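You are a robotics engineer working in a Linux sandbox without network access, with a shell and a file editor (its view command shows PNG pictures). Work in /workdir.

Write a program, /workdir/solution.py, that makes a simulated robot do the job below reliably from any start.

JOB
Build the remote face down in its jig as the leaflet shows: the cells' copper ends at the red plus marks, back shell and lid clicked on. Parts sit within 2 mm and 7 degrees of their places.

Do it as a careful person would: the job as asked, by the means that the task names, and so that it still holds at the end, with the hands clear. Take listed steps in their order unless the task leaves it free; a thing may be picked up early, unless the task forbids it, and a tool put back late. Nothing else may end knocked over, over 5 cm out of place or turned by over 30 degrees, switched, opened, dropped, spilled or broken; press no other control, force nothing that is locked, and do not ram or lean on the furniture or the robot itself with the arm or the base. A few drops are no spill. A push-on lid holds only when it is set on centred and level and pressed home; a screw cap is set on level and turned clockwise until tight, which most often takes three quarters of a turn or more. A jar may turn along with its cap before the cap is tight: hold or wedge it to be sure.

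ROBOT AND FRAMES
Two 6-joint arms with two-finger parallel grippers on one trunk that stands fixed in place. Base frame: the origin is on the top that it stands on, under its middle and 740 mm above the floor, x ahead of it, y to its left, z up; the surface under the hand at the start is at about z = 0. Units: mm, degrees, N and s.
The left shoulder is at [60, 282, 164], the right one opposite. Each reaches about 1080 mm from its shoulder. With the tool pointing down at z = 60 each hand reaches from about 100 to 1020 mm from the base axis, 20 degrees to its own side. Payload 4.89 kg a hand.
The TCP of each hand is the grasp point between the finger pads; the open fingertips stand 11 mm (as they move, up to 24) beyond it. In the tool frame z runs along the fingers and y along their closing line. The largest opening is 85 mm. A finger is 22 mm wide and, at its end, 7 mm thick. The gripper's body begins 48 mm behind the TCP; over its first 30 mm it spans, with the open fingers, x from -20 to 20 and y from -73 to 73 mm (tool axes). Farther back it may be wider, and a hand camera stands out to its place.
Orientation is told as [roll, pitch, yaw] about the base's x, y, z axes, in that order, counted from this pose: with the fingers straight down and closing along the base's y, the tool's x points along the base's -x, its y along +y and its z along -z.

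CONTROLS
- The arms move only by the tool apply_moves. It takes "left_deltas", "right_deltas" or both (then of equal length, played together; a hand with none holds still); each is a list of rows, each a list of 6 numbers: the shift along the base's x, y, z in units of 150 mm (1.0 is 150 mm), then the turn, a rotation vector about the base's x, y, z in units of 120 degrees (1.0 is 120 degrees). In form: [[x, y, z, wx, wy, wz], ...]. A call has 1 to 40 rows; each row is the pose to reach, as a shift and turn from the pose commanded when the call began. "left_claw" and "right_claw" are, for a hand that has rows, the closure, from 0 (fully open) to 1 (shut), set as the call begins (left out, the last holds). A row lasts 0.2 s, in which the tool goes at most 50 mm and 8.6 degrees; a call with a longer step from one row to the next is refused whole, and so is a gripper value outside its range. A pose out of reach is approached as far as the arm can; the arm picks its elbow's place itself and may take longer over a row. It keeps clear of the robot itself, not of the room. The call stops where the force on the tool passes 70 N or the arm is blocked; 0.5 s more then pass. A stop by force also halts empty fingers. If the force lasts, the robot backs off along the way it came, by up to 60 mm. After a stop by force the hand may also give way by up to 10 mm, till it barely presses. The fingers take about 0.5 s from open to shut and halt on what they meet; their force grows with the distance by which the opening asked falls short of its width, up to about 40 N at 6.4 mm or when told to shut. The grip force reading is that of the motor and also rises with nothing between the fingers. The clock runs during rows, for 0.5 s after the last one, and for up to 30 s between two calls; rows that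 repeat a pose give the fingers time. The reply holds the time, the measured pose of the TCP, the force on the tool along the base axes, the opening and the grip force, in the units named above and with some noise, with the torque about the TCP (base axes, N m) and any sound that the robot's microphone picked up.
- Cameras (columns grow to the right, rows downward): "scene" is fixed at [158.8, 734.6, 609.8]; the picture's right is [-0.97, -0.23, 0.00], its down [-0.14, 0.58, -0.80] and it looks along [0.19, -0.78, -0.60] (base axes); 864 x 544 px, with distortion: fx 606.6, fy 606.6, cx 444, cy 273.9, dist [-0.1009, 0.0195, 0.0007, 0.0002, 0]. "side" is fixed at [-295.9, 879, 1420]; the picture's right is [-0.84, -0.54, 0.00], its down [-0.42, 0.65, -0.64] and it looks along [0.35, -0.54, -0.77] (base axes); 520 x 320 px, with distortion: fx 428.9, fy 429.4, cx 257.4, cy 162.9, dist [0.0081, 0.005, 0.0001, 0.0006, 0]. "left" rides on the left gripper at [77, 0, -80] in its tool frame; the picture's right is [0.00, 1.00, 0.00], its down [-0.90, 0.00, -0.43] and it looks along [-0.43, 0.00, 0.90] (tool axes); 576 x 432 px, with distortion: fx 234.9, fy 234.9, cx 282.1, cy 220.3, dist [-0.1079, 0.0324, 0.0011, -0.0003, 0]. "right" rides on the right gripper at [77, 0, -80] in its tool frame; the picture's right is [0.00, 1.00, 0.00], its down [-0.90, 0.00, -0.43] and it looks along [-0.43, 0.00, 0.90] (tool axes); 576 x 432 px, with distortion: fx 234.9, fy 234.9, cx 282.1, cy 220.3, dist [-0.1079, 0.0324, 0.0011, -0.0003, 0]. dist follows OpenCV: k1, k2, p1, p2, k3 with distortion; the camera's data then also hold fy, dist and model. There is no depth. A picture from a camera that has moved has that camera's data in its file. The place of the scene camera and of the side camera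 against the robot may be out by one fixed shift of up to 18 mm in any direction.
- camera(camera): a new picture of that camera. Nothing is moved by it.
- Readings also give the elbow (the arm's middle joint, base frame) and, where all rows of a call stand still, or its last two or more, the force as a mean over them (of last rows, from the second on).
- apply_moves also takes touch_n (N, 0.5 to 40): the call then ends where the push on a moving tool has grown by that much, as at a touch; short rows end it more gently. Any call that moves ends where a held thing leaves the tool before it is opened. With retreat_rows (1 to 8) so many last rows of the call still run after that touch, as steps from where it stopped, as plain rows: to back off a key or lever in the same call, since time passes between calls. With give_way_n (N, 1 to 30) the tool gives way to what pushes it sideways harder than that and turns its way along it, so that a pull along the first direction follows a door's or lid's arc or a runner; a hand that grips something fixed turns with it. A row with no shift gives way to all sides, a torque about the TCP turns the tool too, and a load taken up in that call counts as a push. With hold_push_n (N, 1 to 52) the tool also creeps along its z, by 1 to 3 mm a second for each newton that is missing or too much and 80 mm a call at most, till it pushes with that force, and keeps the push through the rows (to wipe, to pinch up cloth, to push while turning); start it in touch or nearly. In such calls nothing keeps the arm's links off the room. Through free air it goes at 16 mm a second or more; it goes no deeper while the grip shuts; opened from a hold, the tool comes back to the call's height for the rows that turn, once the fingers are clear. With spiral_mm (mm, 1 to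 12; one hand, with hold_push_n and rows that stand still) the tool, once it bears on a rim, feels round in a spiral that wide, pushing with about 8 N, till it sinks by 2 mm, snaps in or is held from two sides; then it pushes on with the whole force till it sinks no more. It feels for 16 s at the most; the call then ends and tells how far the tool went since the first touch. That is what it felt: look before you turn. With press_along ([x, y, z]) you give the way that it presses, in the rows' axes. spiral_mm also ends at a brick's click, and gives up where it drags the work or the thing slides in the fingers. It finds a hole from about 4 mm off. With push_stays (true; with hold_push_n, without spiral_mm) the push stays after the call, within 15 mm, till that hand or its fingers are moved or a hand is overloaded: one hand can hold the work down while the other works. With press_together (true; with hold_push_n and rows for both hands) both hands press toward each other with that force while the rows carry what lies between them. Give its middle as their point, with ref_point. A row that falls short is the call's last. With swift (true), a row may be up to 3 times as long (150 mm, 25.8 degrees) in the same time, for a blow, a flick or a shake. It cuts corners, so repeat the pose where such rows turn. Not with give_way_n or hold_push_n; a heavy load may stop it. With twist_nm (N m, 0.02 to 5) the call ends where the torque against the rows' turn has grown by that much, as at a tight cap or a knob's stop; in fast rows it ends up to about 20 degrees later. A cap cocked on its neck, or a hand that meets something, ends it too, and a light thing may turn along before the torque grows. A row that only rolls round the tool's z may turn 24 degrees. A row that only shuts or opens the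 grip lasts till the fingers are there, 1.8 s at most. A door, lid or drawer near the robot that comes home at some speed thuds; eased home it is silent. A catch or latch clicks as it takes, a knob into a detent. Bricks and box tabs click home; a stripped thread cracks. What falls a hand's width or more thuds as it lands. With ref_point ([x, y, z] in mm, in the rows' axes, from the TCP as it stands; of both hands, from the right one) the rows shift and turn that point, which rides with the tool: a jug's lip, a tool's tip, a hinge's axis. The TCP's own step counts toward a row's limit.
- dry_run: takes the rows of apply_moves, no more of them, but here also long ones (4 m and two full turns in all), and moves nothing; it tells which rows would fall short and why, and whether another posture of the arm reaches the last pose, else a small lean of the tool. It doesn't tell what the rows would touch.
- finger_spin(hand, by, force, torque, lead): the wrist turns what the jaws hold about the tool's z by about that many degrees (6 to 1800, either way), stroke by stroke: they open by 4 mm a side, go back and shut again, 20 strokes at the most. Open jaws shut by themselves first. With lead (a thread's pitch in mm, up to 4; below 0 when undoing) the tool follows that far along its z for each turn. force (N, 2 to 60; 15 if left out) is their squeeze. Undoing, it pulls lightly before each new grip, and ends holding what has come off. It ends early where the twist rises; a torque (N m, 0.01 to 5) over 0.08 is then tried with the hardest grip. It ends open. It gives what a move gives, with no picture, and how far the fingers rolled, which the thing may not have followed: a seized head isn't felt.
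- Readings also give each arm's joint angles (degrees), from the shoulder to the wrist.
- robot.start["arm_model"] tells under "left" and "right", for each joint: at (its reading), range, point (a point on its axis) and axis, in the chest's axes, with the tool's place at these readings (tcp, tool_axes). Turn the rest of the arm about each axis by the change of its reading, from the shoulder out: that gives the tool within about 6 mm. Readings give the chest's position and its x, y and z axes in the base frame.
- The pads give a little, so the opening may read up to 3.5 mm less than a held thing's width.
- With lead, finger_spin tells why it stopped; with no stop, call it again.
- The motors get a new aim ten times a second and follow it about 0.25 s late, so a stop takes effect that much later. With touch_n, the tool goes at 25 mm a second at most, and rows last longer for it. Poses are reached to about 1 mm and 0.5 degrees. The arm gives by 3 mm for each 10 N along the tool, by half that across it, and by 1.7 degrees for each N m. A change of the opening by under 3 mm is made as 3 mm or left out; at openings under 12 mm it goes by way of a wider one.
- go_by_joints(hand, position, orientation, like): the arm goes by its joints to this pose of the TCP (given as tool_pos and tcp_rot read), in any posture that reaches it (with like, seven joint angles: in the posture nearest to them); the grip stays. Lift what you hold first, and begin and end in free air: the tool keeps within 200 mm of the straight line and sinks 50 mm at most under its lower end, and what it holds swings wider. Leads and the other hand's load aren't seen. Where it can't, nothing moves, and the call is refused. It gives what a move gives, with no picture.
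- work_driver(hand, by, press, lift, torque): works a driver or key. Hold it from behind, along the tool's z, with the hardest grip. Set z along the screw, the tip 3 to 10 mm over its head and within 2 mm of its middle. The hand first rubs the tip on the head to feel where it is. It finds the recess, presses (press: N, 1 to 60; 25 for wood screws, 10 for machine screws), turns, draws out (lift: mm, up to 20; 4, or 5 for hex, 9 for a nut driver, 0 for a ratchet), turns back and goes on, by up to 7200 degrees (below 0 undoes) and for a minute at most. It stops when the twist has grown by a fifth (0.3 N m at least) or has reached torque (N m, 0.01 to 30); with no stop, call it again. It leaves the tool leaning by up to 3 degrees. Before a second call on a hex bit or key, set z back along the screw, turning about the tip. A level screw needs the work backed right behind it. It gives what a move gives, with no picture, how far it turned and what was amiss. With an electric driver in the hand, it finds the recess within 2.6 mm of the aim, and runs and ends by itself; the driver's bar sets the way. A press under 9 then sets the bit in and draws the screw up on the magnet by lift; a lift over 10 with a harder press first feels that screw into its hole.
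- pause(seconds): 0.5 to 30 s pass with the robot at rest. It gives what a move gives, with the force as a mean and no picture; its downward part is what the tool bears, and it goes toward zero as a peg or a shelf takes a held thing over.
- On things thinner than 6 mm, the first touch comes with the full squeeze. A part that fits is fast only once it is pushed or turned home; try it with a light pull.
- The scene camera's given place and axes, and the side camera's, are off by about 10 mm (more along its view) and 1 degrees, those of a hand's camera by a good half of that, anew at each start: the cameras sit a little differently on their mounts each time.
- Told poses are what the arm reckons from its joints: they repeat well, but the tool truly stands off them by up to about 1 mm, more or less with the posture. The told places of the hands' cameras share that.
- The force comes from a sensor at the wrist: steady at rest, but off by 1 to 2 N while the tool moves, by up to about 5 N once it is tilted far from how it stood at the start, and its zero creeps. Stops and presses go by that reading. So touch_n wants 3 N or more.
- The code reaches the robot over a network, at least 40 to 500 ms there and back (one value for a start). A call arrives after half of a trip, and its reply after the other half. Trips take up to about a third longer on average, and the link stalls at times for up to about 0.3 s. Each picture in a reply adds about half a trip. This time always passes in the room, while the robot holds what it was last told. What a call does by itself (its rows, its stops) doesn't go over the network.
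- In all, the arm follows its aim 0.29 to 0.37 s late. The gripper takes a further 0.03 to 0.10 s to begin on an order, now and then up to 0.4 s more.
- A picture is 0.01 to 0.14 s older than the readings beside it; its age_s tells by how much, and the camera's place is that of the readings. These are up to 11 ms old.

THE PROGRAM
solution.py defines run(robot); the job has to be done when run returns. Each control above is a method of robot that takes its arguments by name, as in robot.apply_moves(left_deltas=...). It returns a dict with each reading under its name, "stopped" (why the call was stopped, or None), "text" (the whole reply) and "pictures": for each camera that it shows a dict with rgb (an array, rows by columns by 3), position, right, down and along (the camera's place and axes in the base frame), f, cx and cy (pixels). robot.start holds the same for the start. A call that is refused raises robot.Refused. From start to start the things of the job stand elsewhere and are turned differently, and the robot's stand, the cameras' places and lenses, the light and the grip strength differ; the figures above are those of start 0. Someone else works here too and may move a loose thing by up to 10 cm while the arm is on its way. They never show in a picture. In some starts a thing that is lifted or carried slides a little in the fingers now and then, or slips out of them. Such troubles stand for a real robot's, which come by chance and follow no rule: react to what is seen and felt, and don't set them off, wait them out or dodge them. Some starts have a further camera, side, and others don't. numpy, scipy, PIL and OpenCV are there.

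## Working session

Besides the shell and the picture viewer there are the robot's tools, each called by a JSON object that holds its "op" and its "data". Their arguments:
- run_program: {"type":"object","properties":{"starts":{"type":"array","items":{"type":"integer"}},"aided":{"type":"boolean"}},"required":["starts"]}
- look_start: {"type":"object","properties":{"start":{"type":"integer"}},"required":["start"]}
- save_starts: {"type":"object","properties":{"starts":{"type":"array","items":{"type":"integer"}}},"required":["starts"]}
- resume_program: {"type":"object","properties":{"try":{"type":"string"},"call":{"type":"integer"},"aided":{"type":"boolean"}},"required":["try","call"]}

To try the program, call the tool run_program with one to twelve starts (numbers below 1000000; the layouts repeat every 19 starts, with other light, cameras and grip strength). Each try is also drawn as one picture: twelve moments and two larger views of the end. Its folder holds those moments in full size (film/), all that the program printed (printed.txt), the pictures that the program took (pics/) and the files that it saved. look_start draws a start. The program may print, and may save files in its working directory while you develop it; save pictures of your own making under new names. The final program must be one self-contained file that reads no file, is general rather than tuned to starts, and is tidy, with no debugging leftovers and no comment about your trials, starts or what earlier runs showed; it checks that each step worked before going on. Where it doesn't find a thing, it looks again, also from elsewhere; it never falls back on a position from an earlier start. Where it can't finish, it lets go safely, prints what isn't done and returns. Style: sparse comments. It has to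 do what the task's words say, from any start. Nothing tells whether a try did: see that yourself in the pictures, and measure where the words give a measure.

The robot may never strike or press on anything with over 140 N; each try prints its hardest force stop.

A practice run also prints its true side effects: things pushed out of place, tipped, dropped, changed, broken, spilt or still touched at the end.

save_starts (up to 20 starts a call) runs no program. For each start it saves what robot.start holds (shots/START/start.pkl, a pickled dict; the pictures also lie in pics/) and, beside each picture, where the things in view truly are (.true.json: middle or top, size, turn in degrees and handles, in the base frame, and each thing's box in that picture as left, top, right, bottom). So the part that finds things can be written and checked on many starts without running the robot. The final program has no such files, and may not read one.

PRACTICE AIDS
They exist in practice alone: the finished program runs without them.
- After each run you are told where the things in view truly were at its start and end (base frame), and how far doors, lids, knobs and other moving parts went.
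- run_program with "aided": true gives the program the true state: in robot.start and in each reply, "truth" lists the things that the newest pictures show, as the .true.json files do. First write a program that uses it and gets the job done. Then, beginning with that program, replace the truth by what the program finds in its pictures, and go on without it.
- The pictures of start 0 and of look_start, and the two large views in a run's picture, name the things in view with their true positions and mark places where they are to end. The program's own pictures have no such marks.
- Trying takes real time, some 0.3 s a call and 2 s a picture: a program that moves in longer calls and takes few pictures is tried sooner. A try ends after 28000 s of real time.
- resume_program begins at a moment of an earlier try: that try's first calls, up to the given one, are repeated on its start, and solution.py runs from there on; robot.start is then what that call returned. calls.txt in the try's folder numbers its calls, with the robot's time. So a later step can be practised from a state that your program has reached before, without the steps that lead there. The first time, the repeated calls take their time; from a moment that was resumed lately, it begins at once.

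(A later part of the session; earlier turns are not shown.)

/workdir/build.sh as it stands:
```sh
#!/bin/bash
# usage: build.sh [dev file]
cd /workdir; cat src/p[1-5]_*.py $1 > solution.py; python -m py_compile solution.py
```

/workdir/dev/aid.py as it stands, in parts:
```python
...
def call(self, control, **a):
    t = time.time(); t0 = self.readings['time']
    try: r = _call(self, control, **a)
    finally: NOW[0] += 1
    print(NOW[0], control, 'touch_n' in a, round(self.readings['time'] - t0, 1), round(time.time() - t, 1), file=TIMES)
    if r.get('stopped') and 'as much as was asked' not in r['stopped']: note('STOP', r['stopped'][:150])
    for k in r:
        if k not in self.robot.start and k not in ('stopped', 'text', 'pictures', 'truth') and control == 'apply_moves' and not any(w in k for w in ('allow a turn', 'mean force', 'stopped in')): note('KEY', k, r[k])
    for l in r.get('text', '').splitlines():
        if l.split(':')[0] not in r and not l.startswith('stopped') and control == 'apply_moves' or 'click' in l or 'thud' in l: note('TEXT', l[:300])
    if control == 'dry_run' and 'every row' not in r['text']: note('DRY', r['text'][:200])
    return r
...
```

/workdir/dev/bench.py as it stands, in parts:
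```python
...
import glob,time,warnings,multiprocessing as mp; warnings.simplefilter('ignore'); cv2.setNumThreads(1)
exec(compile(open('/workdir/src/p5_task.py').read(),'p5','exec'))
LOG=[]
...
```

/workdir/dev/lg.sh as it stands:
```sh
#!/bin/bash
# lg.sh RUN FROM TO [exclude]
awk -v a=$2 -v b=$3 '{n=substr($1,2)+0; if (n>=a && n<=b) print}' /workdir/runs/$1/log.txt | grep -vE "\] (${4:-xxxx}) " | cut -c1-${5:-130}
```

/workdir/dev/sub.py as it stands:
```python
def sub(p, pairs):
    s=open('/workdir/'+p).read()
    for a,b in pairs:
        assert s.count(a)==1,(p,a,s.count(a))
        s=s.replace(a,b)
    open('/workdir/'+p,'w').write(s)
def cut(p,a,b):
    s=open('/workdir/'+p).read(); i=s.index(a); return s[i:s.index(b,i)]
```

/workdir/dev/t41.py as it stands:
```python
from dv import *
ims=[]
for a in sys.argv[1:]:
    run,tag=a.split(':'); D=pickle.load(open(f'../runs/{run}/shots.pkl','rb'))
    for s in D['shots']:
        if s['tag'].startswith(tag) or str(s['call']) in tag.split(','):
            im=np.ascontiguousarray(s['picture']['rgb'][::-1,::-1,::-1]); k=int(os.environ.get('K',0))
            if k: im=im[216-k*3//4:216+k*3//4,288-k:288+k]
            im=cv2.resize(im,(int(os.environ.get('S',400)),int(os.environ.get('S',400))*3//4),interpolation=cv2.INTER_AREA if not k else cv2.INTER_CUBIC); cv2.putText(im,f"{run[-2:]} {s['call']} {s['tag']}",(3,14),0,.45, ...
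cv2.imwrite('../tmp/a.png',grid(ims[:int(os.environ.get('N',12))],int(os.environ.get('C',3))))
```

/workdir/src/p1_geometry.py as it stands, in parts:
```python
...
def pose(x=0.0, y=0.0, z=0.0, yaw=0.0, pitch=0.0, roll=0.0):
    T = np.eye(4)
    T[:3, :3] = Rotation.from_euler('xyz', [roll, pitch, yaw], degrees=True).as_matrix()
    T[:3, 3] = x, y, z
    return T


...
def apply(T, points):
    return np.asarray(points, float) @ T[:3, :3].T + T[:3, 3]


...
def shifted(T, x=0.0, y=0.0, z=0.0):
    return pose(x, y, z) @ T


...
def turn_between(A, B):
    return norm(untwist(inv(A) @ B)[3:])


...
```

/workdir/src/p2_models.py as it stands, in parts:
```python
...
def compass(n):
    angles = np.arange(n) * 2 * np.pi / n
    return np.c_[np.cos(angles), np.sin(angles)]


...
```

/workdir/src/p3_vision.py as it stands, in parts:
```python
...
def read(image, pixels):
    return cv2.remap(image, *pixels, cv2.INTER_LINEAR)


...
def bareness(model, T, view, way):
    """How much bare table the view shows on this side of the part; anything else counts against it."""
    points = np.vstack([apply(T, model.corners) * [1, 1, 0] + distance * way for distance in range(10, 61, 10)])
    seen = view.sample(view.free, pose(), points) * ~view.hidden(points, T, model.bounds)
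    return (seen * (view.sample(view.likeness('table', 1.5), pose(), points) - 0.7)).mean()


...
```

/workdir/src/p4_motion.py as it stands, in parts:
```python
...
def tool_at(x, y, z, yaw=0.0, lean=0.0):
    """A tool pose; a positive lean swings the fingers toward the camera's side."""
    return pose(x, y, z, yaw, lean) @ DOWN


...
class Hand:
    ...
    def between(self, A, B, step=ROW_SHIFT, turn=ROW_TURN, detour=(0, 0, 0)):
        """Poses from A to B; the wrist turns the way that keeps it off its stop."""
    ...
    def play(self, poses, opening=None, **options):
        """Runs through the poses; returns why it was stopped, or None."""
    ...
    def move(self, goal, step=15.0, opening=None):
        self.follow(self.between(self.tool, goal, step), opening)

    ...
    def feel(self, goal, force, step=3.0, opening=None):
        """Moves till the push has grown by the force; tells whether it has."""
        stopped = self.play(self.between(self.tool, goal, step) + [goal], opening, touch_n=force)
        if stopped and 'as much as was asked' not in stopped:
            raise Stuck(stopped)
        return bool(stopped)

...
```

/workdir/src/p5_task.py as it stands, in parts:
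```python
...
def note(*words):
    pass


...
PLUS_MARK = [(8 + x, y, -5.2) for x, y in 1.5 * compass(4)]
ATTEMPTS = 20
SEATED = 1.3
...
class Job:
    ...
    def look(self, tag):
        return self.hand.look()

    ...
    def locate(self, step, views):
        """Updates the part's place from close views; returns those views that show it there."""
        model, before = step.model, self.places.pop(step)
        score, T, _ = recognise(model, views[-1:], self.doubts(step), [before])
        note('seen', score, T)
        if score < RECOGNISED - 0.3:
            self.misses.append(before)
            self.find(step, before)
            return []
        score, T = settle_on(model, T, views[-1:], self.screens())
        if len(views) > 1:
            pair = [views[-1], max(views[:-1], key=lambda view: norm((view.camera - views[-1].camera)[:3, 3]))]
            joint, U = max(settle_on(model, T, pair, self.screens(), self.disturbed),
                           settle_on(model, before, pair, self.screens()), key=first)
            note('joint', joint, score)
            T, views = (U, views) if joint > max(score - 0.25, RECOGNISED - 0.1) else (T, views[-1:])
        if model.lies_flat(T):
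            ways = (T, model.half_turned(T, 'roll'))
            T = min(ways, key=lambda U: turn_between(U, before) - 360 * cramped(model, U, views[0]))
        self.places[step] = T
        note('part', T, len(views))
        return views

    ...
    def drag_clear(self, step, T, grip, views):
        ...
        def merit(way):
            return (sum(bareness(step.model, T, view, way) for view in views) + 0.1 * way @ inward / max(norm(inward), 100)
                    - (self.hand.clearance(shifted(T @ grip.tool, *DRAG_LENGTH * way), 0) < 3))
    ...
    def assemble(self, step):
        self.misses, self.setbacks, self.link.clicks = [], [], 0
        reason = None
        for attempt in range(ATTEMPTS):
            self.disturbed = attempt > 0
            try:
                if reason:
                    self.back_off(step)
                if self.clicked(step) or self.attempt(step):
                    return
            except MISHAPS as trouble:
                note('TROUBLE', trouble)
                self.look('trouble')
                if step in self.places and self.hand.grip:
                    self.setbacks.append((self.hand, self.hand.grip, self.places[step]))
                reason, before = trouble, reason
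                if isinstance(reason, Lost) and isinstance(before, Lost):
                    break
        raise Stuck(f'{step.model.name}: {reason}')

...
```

```bash
cd /workdir; for r in runs/023_*; do echo "## $r"; grep "TROUBLE\|== \|turning\|Traceback\|GAVE\|drag" $r/log.txt | cut -c1-110 | sed 's/(wall.*//; s/stopped in row//; s/; the commanded.*//' | head -48 | tr '\n' '|'; echo; done
```

```text
## runs/023_start49
[54] == flip 1|[70] turning <435.0 90.0 32.3 r-0.0 p80.0 y-105.0> <442.0 117.2 34.0 r110.2 p-0.3 y-15.3>|[73] == flip 9|[89] turning <405.0 -30.0 47.9 r0.0 p80.0 y105.0> <412.5 -57.2 34.0 r-179.3 p-70.0 y104.2>|[92] == display |[116] == power button |[137] turning <435.0 30.0 30.4 r0.0 p80.0 y105.0> <442.0 5.2 32.4 r67.7 p-1.0 y15.1>|[150] chose right 0.00 0.00 drag|[163] TROUBLE the fingers did not get it|[167] chose right 0.00 0.00 drag|[174] chose right 0.00 0.00 drag|[176] drag <-41.6 -17.2 0.0 r0.0 p0.0 y0.0>|[179] dragged [ 0.19 -3.16 11.57  0.19 -0.02  0.1 ]|[200] turning <435.0 30.0 30.4 r0.0 p80.0 y105.0> <442.3 5.2 32.0 r-67.9 p0.3 y-164.9>|[222] turning <435.0 30.0 30.4 r0.0 p80.0 y105.0> <442.1 6.6 32.5 r-69.7 p-0.7 y-164.5>|[250] == key mat |[274] == red window |[301] == circuit board |[325] == back shell |[356] == contact plate |[380] == cell |[405] == cell |[432] == battery lid |[482] TROUBLE it does not go in|[503] turning <405.0 -30.0 41.7 r-0.0 p80.0 y-105.0> <410.5 -11.3 35.6 r-70.0 p0.6 y-14.6>|[535] == end |
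## runs/023_start57
[54] == flip 1|[70] turning <435.0 -90.0 30.4 r0.0 p80.0 y90.0> <435.2 -117.1 34.1 r-110.0 p-0.2 y-0.2>|[73] == flip 9|[90] turning <405.0 0.0 48.5 r0.0 p80.0 y90.0> <404.8 -27.6 33.3 r179.8 p70.4 y-90.1>|[93] == display |[117] == power button |[136] turning <435.0 30.0 34.5 r0.0 p80.0 y105.0> <441.7 4.0 33.1 r70.9 p-0.1 y15.0>|[168] == key mat |[192] == red window |[216] == circuit board |[241] == back shell |[271] == contact plate |[295] == cell |[321] == cell |[346] == battery lid |[365] turning <435.0 90.0 48.4 r-0.0 p80.0 y-105.0> <441.2 110.3 31.7 r-2.1 p69.8 y72.9>|[396] == end |
## runs/023_start58
[54] == flip 1|[70] turning <405.0 90.0 30.4 r0.0 p80.0 y90.0> <406.1 63.0 32.5 r108.8 p-0.0 y-179.9>|[73] == flip 9|[90] turning <405.0 -90.0 47.2 r0.0 p80.0 y105.0> <413.3 -118.4 33.9 r-179.4 p70.4 y-74.6>|[93] == display |[117] == power button |[141] == key mat |[165] == red window |[189] == circuit board |[213] == back shell |[241] == contact plate |[265] == cell |[291] == cell |[320] == battery lid |[338] turning <405.0 90.0 49.0 r-0.0 p80.0 y-105.0> <409.6 110.3 32.0 r-1.5 p70.0 y73.2>|[369] == end |
## runs/023_start60
[54] == flip 1|[78] turning <405.0 90.0 30.4 r0.0 p80.0 y90.0> <405.6 62.2 32.9 r109.4 p-0.1 y-179.9>|[81] == flip 9|[97] turning <405.0 60.0 48.5 r0.0 p80.0 y90.0> <404.9 31.5 33.2 r-179.5 p70.1 y-89.9>|[100] == display |[113] TROUBLE  14 (right hand): the held thing left the tool|[126] TROUBLE the fingers did not get it|[153] == power button |[269] chose right 0.00 0.00 drag|[408] TROUBLE it does not stay in one place|[612] chose right 0.00 0.00 drag|[625] chose right 0.00 0.00 drag|[631] TROUBLE it does not stay in one place|[635] chose right 0.00 0.00 drag|[888] TROUBLE it does not stay in one place|[905] chose right 0.00 0.00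 drag|[920] TROUBLE it does not stay in one place|[1183] TROUBLE it does not stay in one place|[1421] chose right 0.00 0.00 drag|[1542] chose right 0.00 0.00 drag|[1777] TROUBLE it does not stay in one place|[1781] chose right 0.00 0.00 drag|[1896] chose right 0.00 0.00 drag|[2011] chose right 0.00 0.00 drag|[2125] TROUBLE it is nowhere to be seen|[2234] chose right 0.00 0.00 drag|[2333] chose right 0.00 0.00 drag|[2453] TROUBLE it does not stay in one place|[2574] chose right 0.00 0.00 drag|[2809] chose right 0.00 0.00 drag|[2822] chose right 0.00 0.00 drag|[2936] TROUBLE it is nowhere to be seen|[3166] chose right 0.00 0.00 drag|[3182] chose right 0.00 0.00 drag|[3188] TROUBLE it does not stay in one place|[3192] chose right 0.00 0.00 drag|[3307] chose right 0.00 0.00 drag|[3422] chose right 0.00 0.00 drag|[3537] chose right 0.00 0.00 drag|[3549] TROUBLE it does not stay in one place|[3667] TROUBLE it is nowhere to be seen|[3899] chose right 0.00 0.00 drag|[4020] chose right 0.00 0.00 drag|[4023] TROUBLE it does not stay in one place|[4160] chose right 0.00 0.00 drag|[4175] TROUBLE it does not stay in one place|[4179] chose right 0.00 0.00 drag|[4269] chose right 0.00 0.00 drag|
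## runs/023_start62
[54] == flip 1|[73] turning <405.0 -30.0 30.4 r0.0 p80.0 y105.0> <412.7 -56.4 33.5 r109.3 p0.4 y-165.0>|[76] == flip 9|[92] turning <405.0 -90.0 47.8 r0.0 p80.0 y105.0> <412.7 -119.4 33.0 r-178.7 p69.8 y-73.8>|[95] == display |[119] == power button |[128] TROUBLE something is in the way of the fingers|[141] TROUBLE something is in the way of the fingers|[145] chose left 0.00 0.00 drag|[149] chose left 0.00 0.00 drag|[151] drag <-17.2 41.6 0.0 r0.0 p0.0 y0.0>|[154] dragged [ 0.24 -0.11 13.8   0.   -0.1  -0.  ]|[166] TROUBLE something is in the way of the fingers|[178] TROUBLE something is in the way of the fingers|[182] chose left 0.00 0.00 drag|[186] chose left 0.00 0.00 drag|[188] drag <-31.8 31.8 0.0 r0.0 p0.0 y0.0>|[191] dragged [ 0.62 -0.36  9.7   0.1   0.4  -0.  ]|[203] TROUBLE something is in the way of the fingers|[215] TROUBLE something is in the way of the fingers|[219] chose left 0.00 0.00 drag|[223] chose left 0.00 0.00 drag|[225] drag <-17.2 41.6 0.0 r0.0 p0.0 y0.0>|[228] dragged [ 0.49  0.11  4.2   0.   -0.2   0.  ]|[240] TROUBLE something is in the way of the fingers|[252] TROUBLE something is in the way of the fingers|[256] chose left 0.00 0.00 drag|[260] chose left 0.00 0.00 drag|[262] drag <-17.2 41.6 0.0 r0.0 p0.0 y0.0>|[265] dragged [ 0.3  -0.68  4.5   0.1  -0.1  -0.  ]|[277] TROUBLE something is in the way of the fingers|[289] TROUBLE something is in the way of the fingers|[293] chose left 0.00 0.00 drag|[297] chose left 0.00 0.00 drag|[299] drag <-17.2 41.6 0.0 r0.0 p0.0 y0.0>|[302] dragged [ 0.36  0.54  3.9  -0.1  -0.1   0.  ]|[314] TROUBLE something is in the way of the fingers|[326] TROUBLE something is in the way of the fingers|[330] chose left 0.00 0.00 drag|[334] chose left 0.00 0.00 drag|[336] drag <45.0 0.0 0.0 r0.0 p0.0 y0.0>|[339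] dragged [-0.64 -0.35  0.1  -0.   -0.1   0.  ]|[366] == key mat |[391] == red window |[417] == circuit board |[441] == back shell |[469] == contact plate |[493] == cell |
## runs/023_start64
[54] == flip 1|[72] turning <435.0 90.0 30.4 r0.0 p80.0 y90.0> <435.4 63.6 34.1 r-109.2 p0.0 y0.4>|[75] == flip 9|[91] turning <405.0 -30.0 48.4 r0.0 p80.0 y90.0> <404.2 -58.5 33.5 r-178.9 p-70.0 y88.8>|[94] == display |[118] == power button |[142] == key mat |[166] == red window |[190] == circuit board |[214] == back shell |[242] == contact plate |[267] == cell |[293] == cell |[336] == battery lid |[355] turning <435.0 90.0 47.5 r-0.0 p80.0 y-105.0> <440.1 110.6 31.1 r0.6 p-69.3 y-105.3>|[385] == end |
## runs/023_start66
[54] == flip 1|[70] turning <405.0 60.0 34.3 r0.0 p80.0 y90.0> <405.2 33.6 34.0 r109.9 p-0.4 y180.0>|[73] == flip 9|[88] turning <405.0 -90.0 48.3 r0.0 p80.0 y105.0> <413.6 -118.3 33.2 r179.8 p69.6 y-75.0>|[91] == display |[115] == power button |[133] turning <405.0 0.0 30.4 r0.0 p80.0 y105.0> <411.7 -24.4 32.5 r70.5 p-0.4 y16.0>|[159] == key mat |[183] == red window |[190] TROUBLE something is in the way of the fingers|[200] TROUBLE something is in the way of the fingers|[204] chose right 0.00 0.00 drag|[208] chose right 0.00 0.00 drag|[211] chose right 0.00 0.00 drag|[213] drag <-31.8 31.8 0.0 r0.0 p0.0 y0.0>|[216] dragged [ 0.6  -0.17  6.3   0.    0.1   0.  ]|[228] TROUBLE something is in the way of the fingers|[240] TROUBLE something is in the way of the fingers|[244] chose right 0.00 0.00 drag|[248] chose right 0.00 0.00 drag|[250] drag <41.6 -17.2 0.0 r0.0 p0.0 y0.0>|[253] dragged [ 0.67 -0.85  0.1  -0.2   0.4  -0.  ]|[263] TROUBLE something is in the way of the fingers|[273] TROUBLE something is in the way of the fingers|[277] chose right 0.00 0.00 drag|[281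] chose right 0.00 0.00 drag|[284] chose right 0.00 0.00 drag|[287] chose right 0.00 0.00 drag|[290] chose right 0.00 0.00 drag|[293] chose right 0.00 0.00 drag|[296] chose right 0.00 0.00 drag|[298] drag <-41.6 17.2 0.0 r0.0 p0.0 y0.0>|[301] dragged [-0.25  0.    0.   -0.    0.    0.  ]|[305] chose right 0.00 0.00 drag|[313] chose right 0.00 0.00 drag|[315] drag <-41.6 17.2 0.0 r0.0 p0.0 y0.0>|[318] dragged [-0.32  0.36 -0.1  -0.2   0.4  -0.  ]|[329] chose right 0.00 0.00 drag|[331] drag <41.6 -17.2 0.0 r0.0 p0.0 y0.0>|[334] dragged [ 0.37  0.19  0.3  -0.    0.    0.  ]|[377] == circuit board |[401] == back shell |[429] == contact plate |[456] == cell |[481] == cell |[506] == battery lid |[525] turning <405.0 90.0 48.7 r-0.0 p80.0 y-105.0> <410.7 110.5 32.1 r-0.1 p69.7 y74.5>|[557] == end |
## runs/023_start69
[54] == flip 1|[69] TROUBLE  5 (right hand): the held thing left the tool|[71] == flip 9|[87] turning <435.0 -90.0 47.9 r0.0 p80.0 y105.0> <441.8 -118.6 33.4 r-178.7 p-70.0 y103.3>|[90] == display |[103] TROUBLE  8 (right hand): the held thing left the tool|[130] == power button |[162] chose left 0.00 0.00 drag|[166] chose left 0.00 0.00 drag|[168] drag <31.8 31.8 0.0 r0.0 p0.0 y0.0>|[171] dragged [-0.28 -0.63  0.05  0.1   0.   -0.  ]|[173] chose left 0.00 0.00 drag|[177] chose left 0.00 0.00 drag|[180] chose left 0.00 0.00 drag|[182] drag <0.0 45.0 0.0 r0.0 p0.0 y0.0>|[185] dragged [ 0.63  1.   17.3   0.1   0.4   0.5 ]|[187] chose left 0.00 0.00 drag|[207] TROUBLE something is in the way of the fingers|[219] TROUBLE something is in the way of the fingers|[223] chose right 0.00 0.00 drag|[227] chose right 0.00 0.00 drag|[229] drag <-31.8 31.8 0.0 r0.0 p0.0 y0.0>|[232] dragged [-0.14 -0.03  0.1   0.1   0.    0.  ]|[246] TROUBLE  5 (right hand): the held thing left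 the tool|[273] == key mat |[297] == red window |[304] TROUBLE something is in the way of the fingers|[315] TROUBLE something is in the way of the fingers|[319] chose left 0.00 0.00 drag|[323] chose left 0.00 0.00 drag|[325] drag <31.8 31.8 0.0 r0.0 p0.0 y0.0>|[328] TROUBLE  9 (left hand): the force on the tool passed its limit at 70 N (the readings are f|[332] chose left 0.00 0.00 drag|[338] TROUBLE something is in the way of the fingers|[348] TROUBLE something is in the way of the fingers|[352] chose left 0.00 0.00 drag|[356] chose left 0.00 0.00 drag|[358] drag <-31.8 -31.8 0.0 r0.0 p0.0 y0.0>|[361] TROUBLE  6 (left hand): the force on the tool passed its limit at 70 N (the readings are f|[365] chose left 0.00 0.00 drag|[370] chose right 0.00 0.00 drag|[374] chose right 0.00 0.00 drag|[376] drag <31.8 -31.8 0.0 r0.0 p0.0 y0.0>|[379] dragged [-0.21 -0.04  0.2   0.1  -0.   -0.  ]|[422] == circuit board |[446] == back shell |[477] == contact plate |[501] == cell |
```

```bash
cd /workdir; dev/lg.sh 023_start69 297 385 "seen|joint" | cut -c1-150; cd dev; N=9 S=420 python t41.py 023_start69:301,304,322,325,335,338,355,373,376
```

```text
[297]   true pressed [278.0, -63.0, 11.0] -90.00 0
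[297] pressed [-0.73 -0.02  0.18 -0.02 -0.89  0.42] 0.84
[297] == red window (wall 1425s, robot 509s)
[298] chose right 22.00 0 hand over
[301]   true aside [328.0, 59.0, 2.0] 93.00 90
[301] part <322.7 61.8 2.2 r166.0 p90.0 y137.6> 1
[302] chose right 22.00 0 hand over
[304]   true hover [328.0, 59.0, 2.0] 93.00 90
[304] part <322.8 61.8 2.2 r0.3 p89.9 y-28.0> 2
[304] TROUBLE something is in the way of the fingers
[305]   true trouble [328.0, 59.0, 2.0] 93.00 90
[309] chose left 22.00 0 hand over
[312]   true aside [328.0, 59.0, 2.0] 93.00 90
[312] part <322.6 61.6 2.4 r-67.4 p90.0 y-95.7> 1
[313] chose left 22.00 0 hand over
[315]   true hover [328.0, 59.0, 2.0] 93.00 90
[315] part <322.6 61.8 2.2 r-16.2 p89.9 y-44.7> 2
[315] TROUBLE something is in the way of the fingers
[316]   true trouble [328.0, 59.0, 2.0] 93.00 90
[319] chose left 0.00 0.00 drag
[322]   true aside [328.0, 59.0, 2.0] 93.00 90
[322] part <322.2 61.6 2.4 r49.8 p90.0 y21.2> 1
[323] chose left 0.00 0.00 drag
[325]   true hover [328.0, 59.0, 2.0] 93.00 90
[325] part <322.4 61.8 2.2 r-4.4 p89.9 y-33.2> 2
[325] drag <31.8 31.8 0.0 r0.0 p0.0 y0.0>
[328] STOP stopped in row 9 (left hand): the force on the tool passed its limit at 70 N (the readings are from after the stop); th
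[328] KEY stops so far 1, the hardest at 70 N
[328] TROUBLE stopped in row 9 (left hand): the force on the tool passed its limit at 70 N (the readings are from after the stop);
[329]   true trouble [339.0, 69.0, 2.0] -49.00 90
[330] KEY stops so far 1, the hardest at 70 N
[331] KEY stops so far 1, the hardest at 70 N
[332] chose left 0.00 0.00 drag
[334] KEY stops so far 1, the hardest at 70 N
[335]   true aside [339.0, 69.0, 2.0] -49.00 90
[335] part <333.5 71.2 2.4 r-68.3 p89.9 y-96.9> 1
[336] chose left 22.00 0 hand over
[337] KEY stops so far 1, the hardest at 70 N
[338]   true hover [339.0, 69.0, 2.0] -49.00 90
[338] part <333.9 71.4 2.2 r5.1 p89.8 y-23.1> 2
[338] TROUBLE something is in the way of the fingers
[339]   true trouble [339.0, 69.0, 2.0] -49.00 90
[340] KEY stops so far 1, the hardest at 70 N
[341] KEY stops so far 1, the hardest at 70 N
[342] chose left 22.00 0 hand over
[344] KEY stops so far 1, the hardest at 70 N
[345]   true aside [339.0, 69.0, 2.0] -49.00 90
[345] part <333.9 71.2 2.4 r-69.3 p90.0 y-97.5> 1
[346] chose left 22.00 0 hand over
[347] KEY stops so far 1, the hardest at 70 N
[348]   true hover [339.0, 69.0, 2.0] -49.00 90
[348] part <333.9 71.3 2.4 r-14.9 p89.9 y-43.2> 2
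[348] TROUBLE something is in the way of the fingers
[349]   true trouble [339.0, 69.0, 2.0] -49.00 90
[350] KEY stops so far 1, the hardest at 70 N
[351] KEY stops so far 1, the hardest at 70 N
[352] chose left 0.00 0.00 drag
[354] KEY stops so far 1, the hardest at 70 N
[355]   true aside [339.0, 69.0, 2.0] -49.00 90
[355] part <333.7 71.3 2.4 r61.4 p90.0 y33.1> 1
[356] chose left 0.00 0.00 drag
[357] KEY stops so far 1, the hardest at 70 N
[358]   true hover [339.0, 69.0, 2.0] -49.00 90
[358] part <333.9 71.4 2.2 r-6.0 p89.9 y-34.2> 2
[358] drag <-31.8 -31.8 0.0 r0.0 p0.0 y0.0>
[359] KEY stops so far 1, the hardest at 70 N
[360] KEY stops so far 1, the hardest at 70 N
[361] STOP stopped in row 6 (left hand): the force on the tool passed its limit at 70 N (the readings are from after the stop); th
[361] KEY stops so far 2, the hardest at 70 N
[361] TROUBLE stopped in row 6 (left hand): the force on the tool passed its limit at 70 N (the readings are from after the stop);
[362]   true trouble [335.0, 64.0, 2.0] -49.00 90
[363] KEY stops so far 2, the hardest at 70 N
[364] KEY stops so far 2, the hardest at 70 N
[365] chose left 0.00 0.00 drag
[367] KEY stops so far 2, the hardest at 70 N
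[368]   true aside [335.0, 63.0, 2.0] -49.00 90
[368] part <329.4 65.5 2.4 r67.8 p90.0 y40.1> 1
[369] KEY stops so far 2, the hardest at 70 N
[370] chose right 0.00 0.00 drag
[372] KEY stops so far 2, the hardest at 70 N
[373]   true aside [335.0, 63.0, 2.0] -49.00 90
[373] part <329.7 65.3 2.4 r152.3 p90.0 y124.4> 1
[374] chose right 0.00 0.00 drag
[375] KEY stops so far 2, the hardest at 70 N
[376]   true hover [335.0, 63.0, 2.0] -49.00 90
[376] part <329.6 65.7 2.0 r-165.9 p89.9 y166.0> 2
[376] drag <31.8 -31.8 0.0 r0.0 p0.0 y0.0>
[377] KEY stops so far 2, the hardest at 70 N
[378] KEY stops so far 2, the hardest at 70 N
[379] KEY stops so far 2, the hardest at 70 N
[379] dragged [-0.21 -0.04  0.2   0.1  -0.   -0.  ]
[380] KEY stops so far 2, the hardest at 70 N
[381] KEY stops so far 2, the hardest at 70 N
[382] KEY stops so far 2, the hardest at 70 N
[383] chose right 22.00 0 hand over
[385] KEY stops so far 2, the hardest at 70 N
```

View /workdir/tmp/a.png

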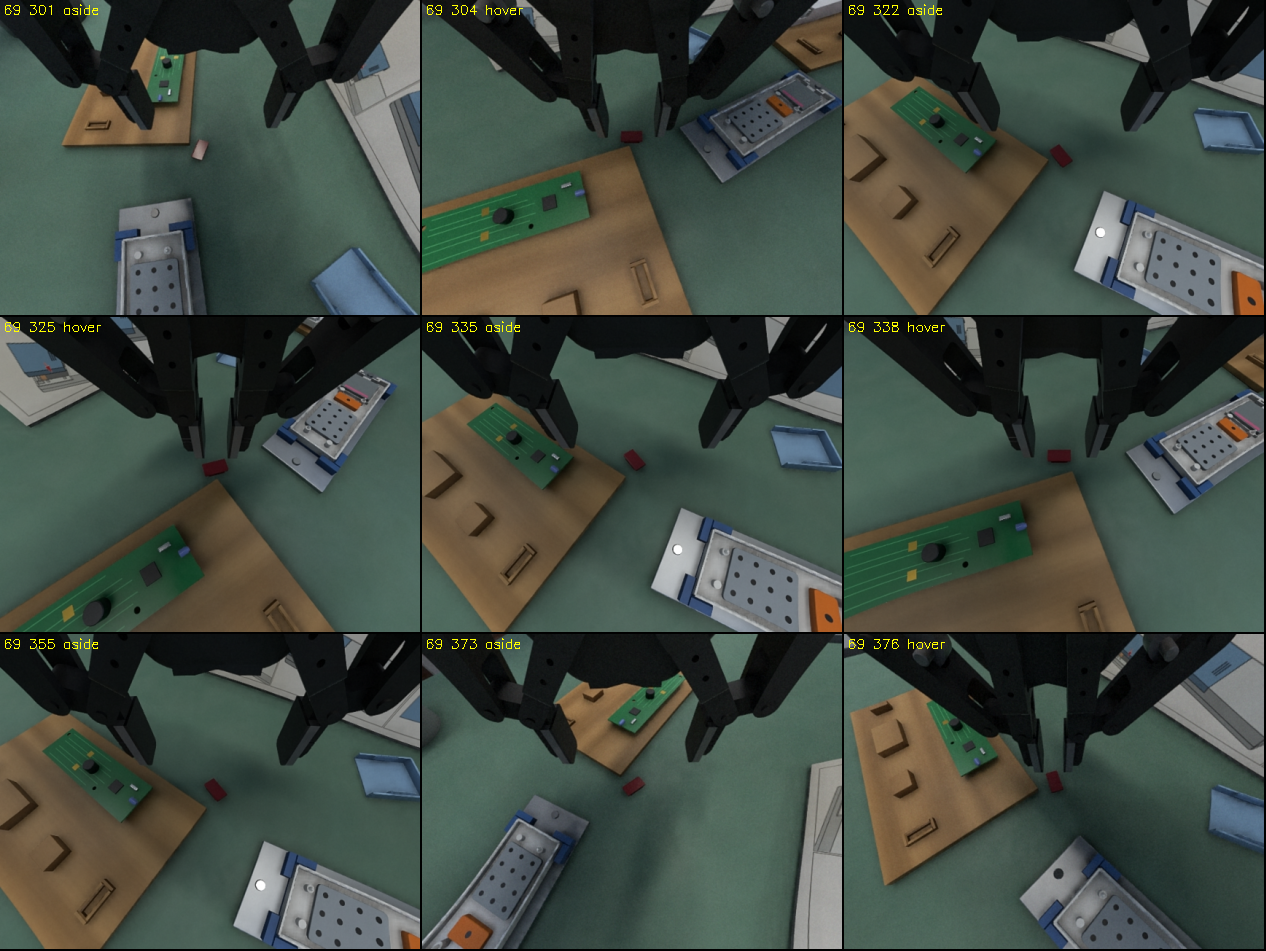

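```bash
cd /workdir; sed -i 's/if k not in self.robot.start and k not in/if not k.startswith("stops so far") and k not in self.robot.start and k not in/' dev/aid.py; dev/lg.sh 023_start62 119 200 "seen|joint|KEY" | cut -c1-120 | head -60; cd dev; N=9 S=420 python t41.py 023_start62:123,126,148,158,161,195,232,269,343
```

```text
[119]   true pressed [278.0, 10.0, 13.0] -90.00 0
[119] pressed [-0.21 -0.83  0.46  0.34  1.94 -0.07] 0.53
[119] == power button (wall 773s, robot 257s)
[120] chose right 12.80 0.00 turn over
[123]   true aside [423.0, -70.0, 4.0] 152.00 0
[123] part <423.1 -70.4 3.9 r0.0 p0.1 y153.8> 1
[124] chose right 28 0.00 put
[126]   true hover [423.0, -70.0, 4.0] 152.00 0
[126] part <422.9 -70.2 3.7 r0.0 p0.1 y151.5> 2
[128] touched on the way down 10.26 1.52
[128] TROUBLE something is in the way of the fingers
[129]   true trouble [424.0, -70.0, 5.0] 152.00 12
[133] chose left 28 0.00 put
[136]   true aside [425.0, -69.0, 4.0] 153.00 3
[136] part <424.2 -69.2 4.0 r0.0 p0.1 y150.0> 1
[137] chose left 28 0.00 put
[139]   true hover [425.0, -69.0, 4.0] 153.00 3
[139] part <424.2 -69.2 4.0 r0.0 p0.1 y150.7> 2
[141] touched on the way down 10.32 1.52
[141] TROUBLE something is in the way of the fingers
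[142]   true trouble [426.0, -69.0, 5.0] 153.00 11
[145] chose left 0.00 0.00 drag
[148]   true aside [427.0, -70.0, 5.0] 152.00 6
[148] part <427.0 -69.4 4.0 r-0.0 p0.1 y147.8> 1
[149] chose left 0.00 0.00 drag
[151]   true hover [427.0, -70.0, 5.0] 152.00 6
[151] part <426.9 -69.6 4.1 r0.0 p0.0 y148.6> 2
[151] drag <-17.2 41.6 0.0 r0.0 p0.0 y0.0>
[154] dragged [ 0.24 -0.11 13.8   0.   -0.1  -0.  ]
[158] chose left 28 0.00 put
[161]   true aside [405.0, -50.0, 4.0] 155.00 0
[161] part <404.5 -50.0 3.9 r0.0 p0.0 y154.5> 1
[162] chose left 28 0.00 put
[164]   true hover [405.0, -50.0, 4.0] 155.00 0
[164] part <404.6 -50.0 3.9 r0.0 p0.1 y155.5> 2
[166] touched on the way down 4.33 1.52
[166] TROUBLE something is in the way of the fingers
[167]   true trouble [405.0, -50.0, 5.0] 155.00 6
[170] chose left 28 0.00 put
[173]   true aside [405.0, -50.0, 5.0] 155.00 5
[173] part <405.0 -50.3 4.0 r-0.1 p0.1 y153.4> 1
[174] chose left 28 0.00 put
[176]   true hover [405.0, -50.0, 5.0] 155.00 5
[176] part <405.0 -50.2 3.9 r-0.1 p0.1 y152.5> 2
[178] touched on the way down 4.16 1.52
[178] TROUBLE something is in the way of the fingers
[179]   true trouble [407.0, -49.0, 5.0] 155.00 6
[182] chose left 0.00 0.00 drag
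[185]   true aside [407.0, -50.0, 5.0] 155.00 6
[185] part <406.5 -49.5 4.0 r-0.0 p0.1 y153.2> 1
[186] chose left 0.00 0.00 drag
[188]   true hover [407.0, -50.0, 5.0] 155.00 6
[188] part <406.6 -49.5 4.2 r-0.0 p0.1 y152.7> 2
[188] drag <-31.8 31.8 0.0 r0.0 p0.0 y0.0>
[191] dragged [ 0.62 -0.36  9.7   0.1   0.4  -0.  ]
[195] chose left 28 0.00 put
[198]   true aside [379.0, -30.0, 4.0] 147.00 0
[198] part <378.6 -29.9 4.0 r0.0 p0.1 y145.7> 1
[199] chose left 28 0.00 put
```

View /workdir/tmp/a.png

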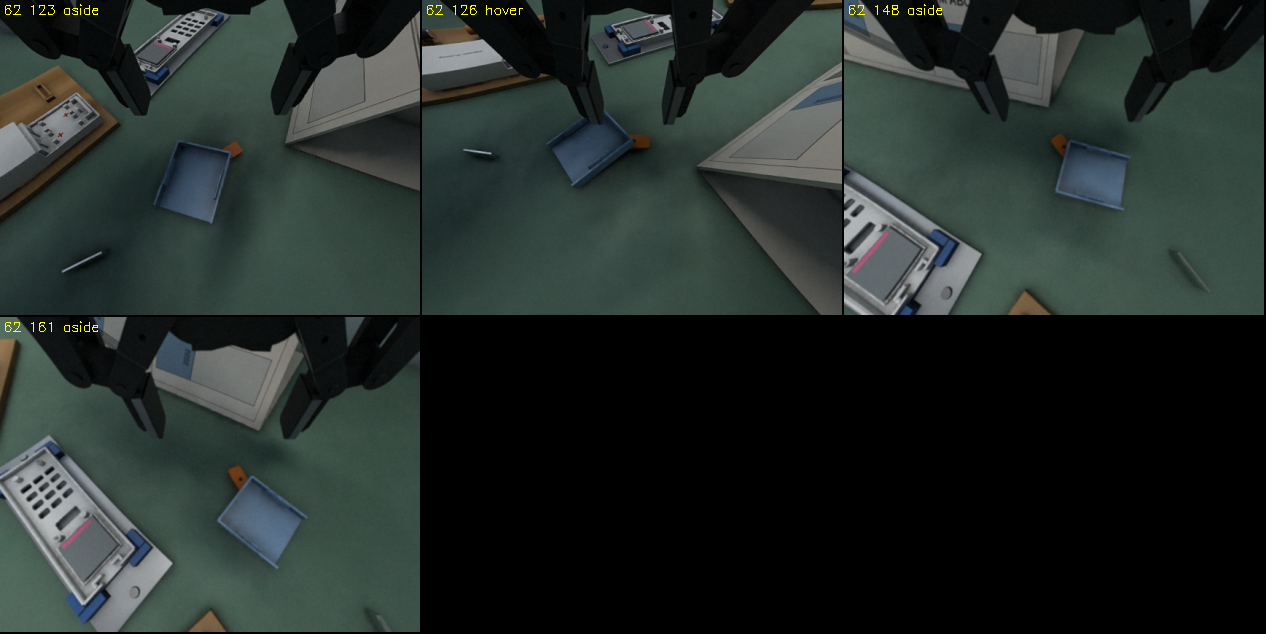

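```bash
cd /workdir; dev/lg.sh 023_start49 432 450 "KEY" | cut -c1-130 | head -24; dev/lg.sh 023_start49 137 166 "KEY" | cut -c1-130 | head -40;  dev/lg.sh 023_start60 100 160 "KEY|seen" | cut -c1-130 | head -50
```

```text
[432]   true pressed [269.0, 48.0, 26.0] 90.00 11
[432] pressed [-0.84 -0.46 -0.49 -0.    0.55  0.35] 0.64
[432] == battery lid (wall 2360s, robot 784s)
[433] chose left 50.20 0.00 turn over
[436]   true aside [400.0, -36.0, 6.0] 112.00 180
[436] seen 1.65 <401.0 -36.2 1.1 r0.4 p0.9 y-68.0>
[436] part <400.5 -36.5 2.2 r0.3 p-0.5 y112.0> 1
[437] chose left 50.20 0.00 put
[439]   true hover [400.0, -36.0, 6.0] 112.00 180
[439] seen 1.63 <401.0 -35.3 1.5 r-0.1 p0.6 y-68.2>
[439] joint 1.52 1.60
[439] part <401.1 -36.0 0.8 r0.4 p0.3 y-68.1> 2
[440] chose left 50.20 0.00 put
[442]   true hover [400.0, -36.0, 6.0] 112.00 180
[442] seen 1.64 <401.1 -35.2 1.4 r-0.4 p0.5 y-68.3>
[442] joint 1.51 1.61
[442] part <401.3 -36.1 0.8 r-0.4 p-0.6 y111.9> 3
[443] chose left 50.20 0.00 put
[445]   true hover [400.0, -36.0, 6.0] 112.00 180
[445] seen 1.60 <400.4 -34.6 1.6 r0.2 p2.9 y111.6>
[445] joint 1.61 1.46
[445] part <401.0 -36.1 1.1 r0.3 p0.7 y-68.1> 4
[446] chose left 50.20 0.00 put
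[448]   true hover [400.0, -36.0, 6.0] 112.00 180
[137] turning <435.0 30.0 30.4 r0.0 p80.0 y105.0> <442.0 5.2 32.4 r67.7 p-1.0 y15.1>
[140] chose right 28 0.00 put
[143]   true aside [444.0, 33.0, 7.0] -22.00 90
[143] seen 0.72 <447.0 32.6 6.1 r2.3 p-4.0 y156.9>
[149] spot power button 1.09 <448.0 32.0 -0.6 r6.1 p2.2 y158.1>
[149] at <441.7 33.9 11.4 r16.0 p-44.8 y143.4> 1
[150] chose right 0.00 0.00 drag
[153]   true aside [444.0, 33.0, 7.0] -22.00 90
[153] seen 0.94 <442.5 33.3 3.7 r17.0 p-47.1 y142.2>
[153] part <446.0 33.3 4.0 r-0.0 p0.0 y154.6> 1
[154] chose right 28 0.00 put
[156]   true hover [444.0, 33.0, 7.0] -22.00 90
[156] seen 1.33 <449.3 30.4 -4.0 r-0.7 p-9.7 y158.8>
[156] joint 1.25 1.23
[156] part <447.8 31.1 3.3 r-0.0 p70.0 y158.7> 2
[157] chose right 28 1040.00 put
[160]   true hover [444.0, 33.0, 7.0] -22.00 90
[160] seen 1.07 <447.9 30.4 -9.2 r-3.2 p71.3 y167.0>
[160] joint 1.22 0.67
[160] part <448.7 30.7 6.0 r-0.0 p70.0 y158.5> 3
[162] touched on the way down 2.82 5.66
[163] STOP stopped in row 2 (right hand): the held thing left the tool; the commanded pose is now the measured one
[163] grip [ 1.78  0.11 -3.04 -0.08  0.29 -0.03] 21.60 0.1 [ 0.4 -0.8  1.7]
[163] TROUBLE the fingers did not get it
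[164]   true trouble [464.0, 29.0, 7.0] -100.00 90
[100] == display (wall 626s, robot 193s)
[101] chose right 34 0.00 put
[104]   true aside [188.0, 248.0, 19.0] -89.00 0
[104] part <186.9 247.2 16.6 r-0.2 p-0.1 y-89.2> 1
[105] chose right 34 0.00 put
[107]   true hover [188.0, 248.0, 19.0] -89.00 0
[107] joint 1.67 1.64
[107] part <187.3 247.2 17.1 r-0.1 p-0.3 y-89.3> 2
[110] grip [ 0.79 -0.13 -0.64  0.3  -0.4  -0.02] 34.10 18.8 [ 0.4 -0.2  0.4]
[112] held [-0.14 -0.18  0.5   0.08 -1.12 -0.23] 0.63 34.10
[113] STOP stopped in row 14 (right hand): the held thing left the tool; the commanded pose is now the measured one
[113] TROUBLE stopped in row 14 (right hand): the held thing left the tool; the commanded pose is now the measured one
[114]   true trouble [275.0, 22.0, 21.0] -89.00 36
[117] chose right 34 0.00 put
[120]   true aside [274.0, 20.0, 17.0] -82.00 17
[120] part <272.8 19.2 14.7 r-15.4 p6.3 y-80.6> 1
[121] chose right 36 400 put
[123]   true hover [274.0, 20.0, 17.0] -82.00 17
[123] joint 1.37 1.33
[123] part <273.2 19.7 14.8 r-10.7 p14.8 y-82.4> 2
[125] touched on the way down 2.57 6.03
[126] grip [ 0.55  0.5  -4.05  0.24 -0.24 -0.26] 31.90 0.3 [0.3 0.1 4.5]
[126] TROUBLE the fingers did not get it
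[127]   true trouble [273.0, 20.0, 18.0] -83.00 17
[130] chose right 34 600.00 put
[133]   true aside [273.0, 20.0, 17.0] -83.00 17
[133] part <271.5 19.9 13.4 r-16.1 p5.6 y-80.7> 1
[134] chose right 36 400 put
[136]   true hover [273.0, 20.0, 17.0] -83.00 17
[136] joint 1.36 1.33
[136] part <272.7 20.4 15.1 r-10.3 p15.1 y-82.7> 2
[139] grip [ 0.17 -0.05 -0.94  0.25 -0.16 -0.02] 36.00 18.3 [ 0.2 -0.8  2.5]
[141] held [ 0.14 -0.25  0.36  0.22 -1.26 -0.66] 0.62 36.00
[143] held [-0.08 -0.11  0.23  0.42  0.54  0.36] 0.60 36.00
[143] jig [-0.08 -0.31  0.15 -0.06 -0.07 -0.02] 0.84
[145] down 3.75 [ 0.55 -0.07  3.99  0.12  0.23  0.03] [ 0.6 -0.5  0.1]
[145] down 3.75 [ 0.55 -0.07  3.99  0.12  0.23  0.03] [ 0.6 -0.5  0.1]
[150] press 8 True 0.28 [ 0.5 -0.1  0.8]
[153]   true pressed [278.0, 10.0, 13.0] -90.00 0
[153] pressed [-0.15  0.06 -0.4   0.63 -0.02 -0.05] 0.79
[153] == power button (wall 887s, robot 283s)
[154] chose right 12.80 0.00 turn over
[157]   true aside [399.0, 46.0, 4.0] 169.00 12
```

```bash
cd /workdir/dev; python - <<'E'
from sub import *
sub('src/p5_task.py',[("turn_between(U, before) - 360 * cramped","turn_between(U, before) + 360 * cramped"),
("ATTEMPTS = 20","ATTEMPTS, PATIENCE = 20, 800.0"),
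("        reason = None\n        for attempt","        reason, began = None, self.link.readings['time']\n        for attempt"),
("                if isinstance(reason, Lost) and isinstance(before, Lost):","                if isinstance(reason, Lost) and isinstance(before, Lost) or self.link.readings['time'] > began + PATIENCE:")])
sub('src/p3_vision.py',[("""    points = np.vstack([apply(T, model.corners) * [1, 1, 0] + distance * way for distance in range(10, 61, 10)])
""","""    swept = np.vstack([apply(T, model.corners)[:, :2], apply(T, model.middle)[:2] + 18 * compass(12)])
    points = np.vstack([np.c_[swept, np.zeros(len(swept))] + distance * way for distance in range(10, 61, 10)])
"""),("pose(), points) - 0.7)).mean()","pose(), points) - 0.88)).mean()")])
sub('src/p5_task.py',[("+ 0.1 * way @ inward","+ 0.03 * way @ inward")])
E
cat > x8.py <<'E'

def experiment(job):
    h = job.left; job.hand = h
    h.move(tool_at(380, 250, 340), 40); h.move(tool_at(328, 59, 60, -33), 40, 0)
    note('feel', h.feel(tool_at(328, 59, 24, -33), 4, 2), h.tool, h.read('ft_force'))
    start = h.tool; goal = shifted(start, 31.8, 31.8)
    try:
        r = h.play(h.between(start, goal, 2, 3), hold_push_n=3, press_along=[0, 0, -1], touch_n=12)
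        note('both', r, h.tool, h.read('ft_force'))
    except Stuck as e: note('refused', e)
    h.move(shifted(h.tool, z=13)); job.look('hover'); note([t for t in job.link.readings['truth'] if 'window' in t['name']])
E
cd ..; ./build.sh "dev/aid.py dev/x8.py"
```

```text
(no output)
```

{"op": "run_program", "data": {"starts": [69], "aided": true}}

```text
start 69: the program ran to its end; ended at 16 s after 6 calls; force stops 0; side effects: none; picture: runs/024_start69/film.png
truly, at the start (base frame, mm): display middle [223.0, 167.0, 19.0], turned -100.0 degrees; key mat middle [236.0, 243.0, 20.0], turned -100.0 degrees; orange power button middle [247.0, 307.0, 21.0], turned -100.0 degrees; red window middle [328.0, 59.0, 2.0], turned 93.0 degrees; circuit board middle [303.0, 186.0, 22.0], turned -100.0 degrees; contact plate middle [168.0, -270.0, 5.0], turned -42.0 degrees; small black cell middle [326.0, -323.0, 19.0], turned -98.0 degrees; small black cell middle [313.0, -407.0, 19.0], turned -98.0 degrees; back shell middle [405.0, -309.0, 19.0], turned -98.0 degrees; battery lid middle [380.0, -579.0, 6.0], turned 104.0 degrees; leaflet middle [596.0, -42.0, 133.0], turned -95.0 degrees; right parts board middle [358.0, -348.0, 14.0], turned -98.0 degrees; left parts board middle [265.0, 203.0, 9.0], turned -100.0 degrees
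truly, at the end (base frame, mm): display middle [223.0, 167.0, 19.0], turned -100.0 degrees; key mat middle [236.0, 243.0, 20.0], turned -100.0 degrees; orange power button middle [247.0, 307.0, 21.0], turned -100.0 degrees; red window middle [358.0, 90.0, 2.0], turned -50.0 degrees; circuit board middle [303.0, 186.0, 22.0], turned -100.0 degrees; contact plate middle [168.0, -270.0, 5.0], turned -42.0 degrees; small black cell middle [326.0, -323.0, 19.0], turned -98.0 degrees; small black cell middle [313.0, -407.0, 19.0], turned -98.0 degrees; back shell middle [405.0, -309.0, 19.0], turned -98.0 degrees; battery lid middle [380.0, -579.0, 6.0], turned 104.0 degrees; left parts board middle [265.0, 203.0, 9.0], turned -100.0 degrees; front shell middle [278.0, -95.0, 14.0], turned -90.0 degrees; leaflet middle [596.0, -42.0, 133.0], turned -95.0 degrees; right parts board middle [358.0, -348.0, 14.0], turned -98.0 degrees
```

```bash
cd /workdir; cat runs/024_start69/log.txt | cut -c1-400
```

```text
[3] feel True <328.7 59.3 28.7 r180.0 p-0.1 y146.9> [0.  0.  1.2]
[4] both None <360.2 91.4 28.6 r-179.9 p-0.1 y147.0> [-1.3 -0.5  3.8]
[6]   true hover [223.0, 167.0, 19.0] -100.00 0
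[6] [{'name': 'red window', 'centre': [358.0, 90.0, 2.0], 'size': [5.0, 22.0, 12.0], 'yaw': -50.0, 'tilt': 90, 'foot_top_z': [0.0, 5.0]}]
[6] == end (wall 53s, robot 15s)
```

```bash
cd /workdir; sed -i 's/shifted(start, 31.8, 31.8)/shifted(start, -15, 40)/' dev/x8.py; ./build.sh "dev/aid.py dev/x8.py"
```

```text
(no output)
```

{"op": "run_program", "data": {"starts": [69], "aided": true}}

```text
start 69: the program ran to its end; ended at 15 s after 6 calls; force stops 0; side effects: none; picture: runs/025_start69/film.png
truly, at the start (base frame, mm): display middle [223.0, 167.0, 19.0], turned -100.0 degrees; key mat middle [236.0, 243.0, 20.0], turned -100.0 degrees; orange power button middle [247.0, 307.0, 21.0], turned -100.0 degrees; red window middle [328.0, 59.0, 2.0], turned 93.0 degrees; circuit board middle [303.0, 186.0, 22.0], turned -100.0 degrees; contact plate middle [168.0, -270.0, 5.0], turned -42.0 degrees; small black cell middle [326.0, -323.0, 19.0], turned -98.0 degrees; small black cell middle [313.0, -407.0, 19.0], turned -98.0 degrees; back shell middle [405.0, -309.0, 19.0], turned -98.0 degrees; battery lid middle [380.0, -579.0, 6.0], turned 104.0 degrees; leaflet middle [596.0, -42.0, 133.0], turned -95.0 degrees; right parts board middle [358.0, -348.0, 14.0], turned -98.0 degrees; left parts board middle [265.0, 203.0, 9.0], turned -100.0 degrees
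truly, at the end (base frame, mm): display middle [209.0, 180.0, 19.0], turned -104.0 degrees; key mat middle [228.0, 255.0, 20.0], turned -104.0 degrees; orange power button middle [244.0, 317.0, 21.0], turned -104.0 degrees; red window middle [315.0, 95.0, 2.0], turned -49.0 degrees; circuit board middle [290.0, 193.0, 22.0], turned -104.0 degrees; contact plate middle [168.0, -270.0, 5.0], turned -42.0 degrees; small black cell middle [326.0, -323.0, 19.0], turned -98.0 degrees; small black cell middle [313.0, -407.0, 19.0], turned -98.0 degrees; back shell middle [405.0, -309.0, 19.0], turned -98.0 degrees; battery lid middle [380.0, -579.0, 6.0], turned 104.0 degrees; left parts board middle [252.0, 212.0, 9.0], turned -105.0 degrees; front shell middle [278.0, -95.0, 14.0], turned -90.0 degrees; leaflet middle [596.0, -42.0, 133.0], turned -95.0 degrees; right parts board middle [358.0, -348.0, 14.0], turned -98.0 degrees
```

```bash
cd /workdir; cat runs/025_start69/log.txt | cut -c1-400
```

```text
[3] feel True <328.3 59.2 28.7 r-179.9 p-0.1 y146.9> [-0.1 -0.1  1.1]
[4] both None <313.3 99.0 28.4 r-179.8 p0.1 y147.0> [ 0.3 -2.   3.5]
[6]   true hover [209.0, 180.0, 19.0] -104.00 0
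[6] [{'name': 'red window', 'centre': [315.0, 95.0, 2.0], 'size': [5.0, 22.0, 12.0], 'yaw': -49.0, 'tilt': 90, 'foot_top_z': [0.0, 5.0]}]
[6] == end (wall 71s, robot 15s)
```

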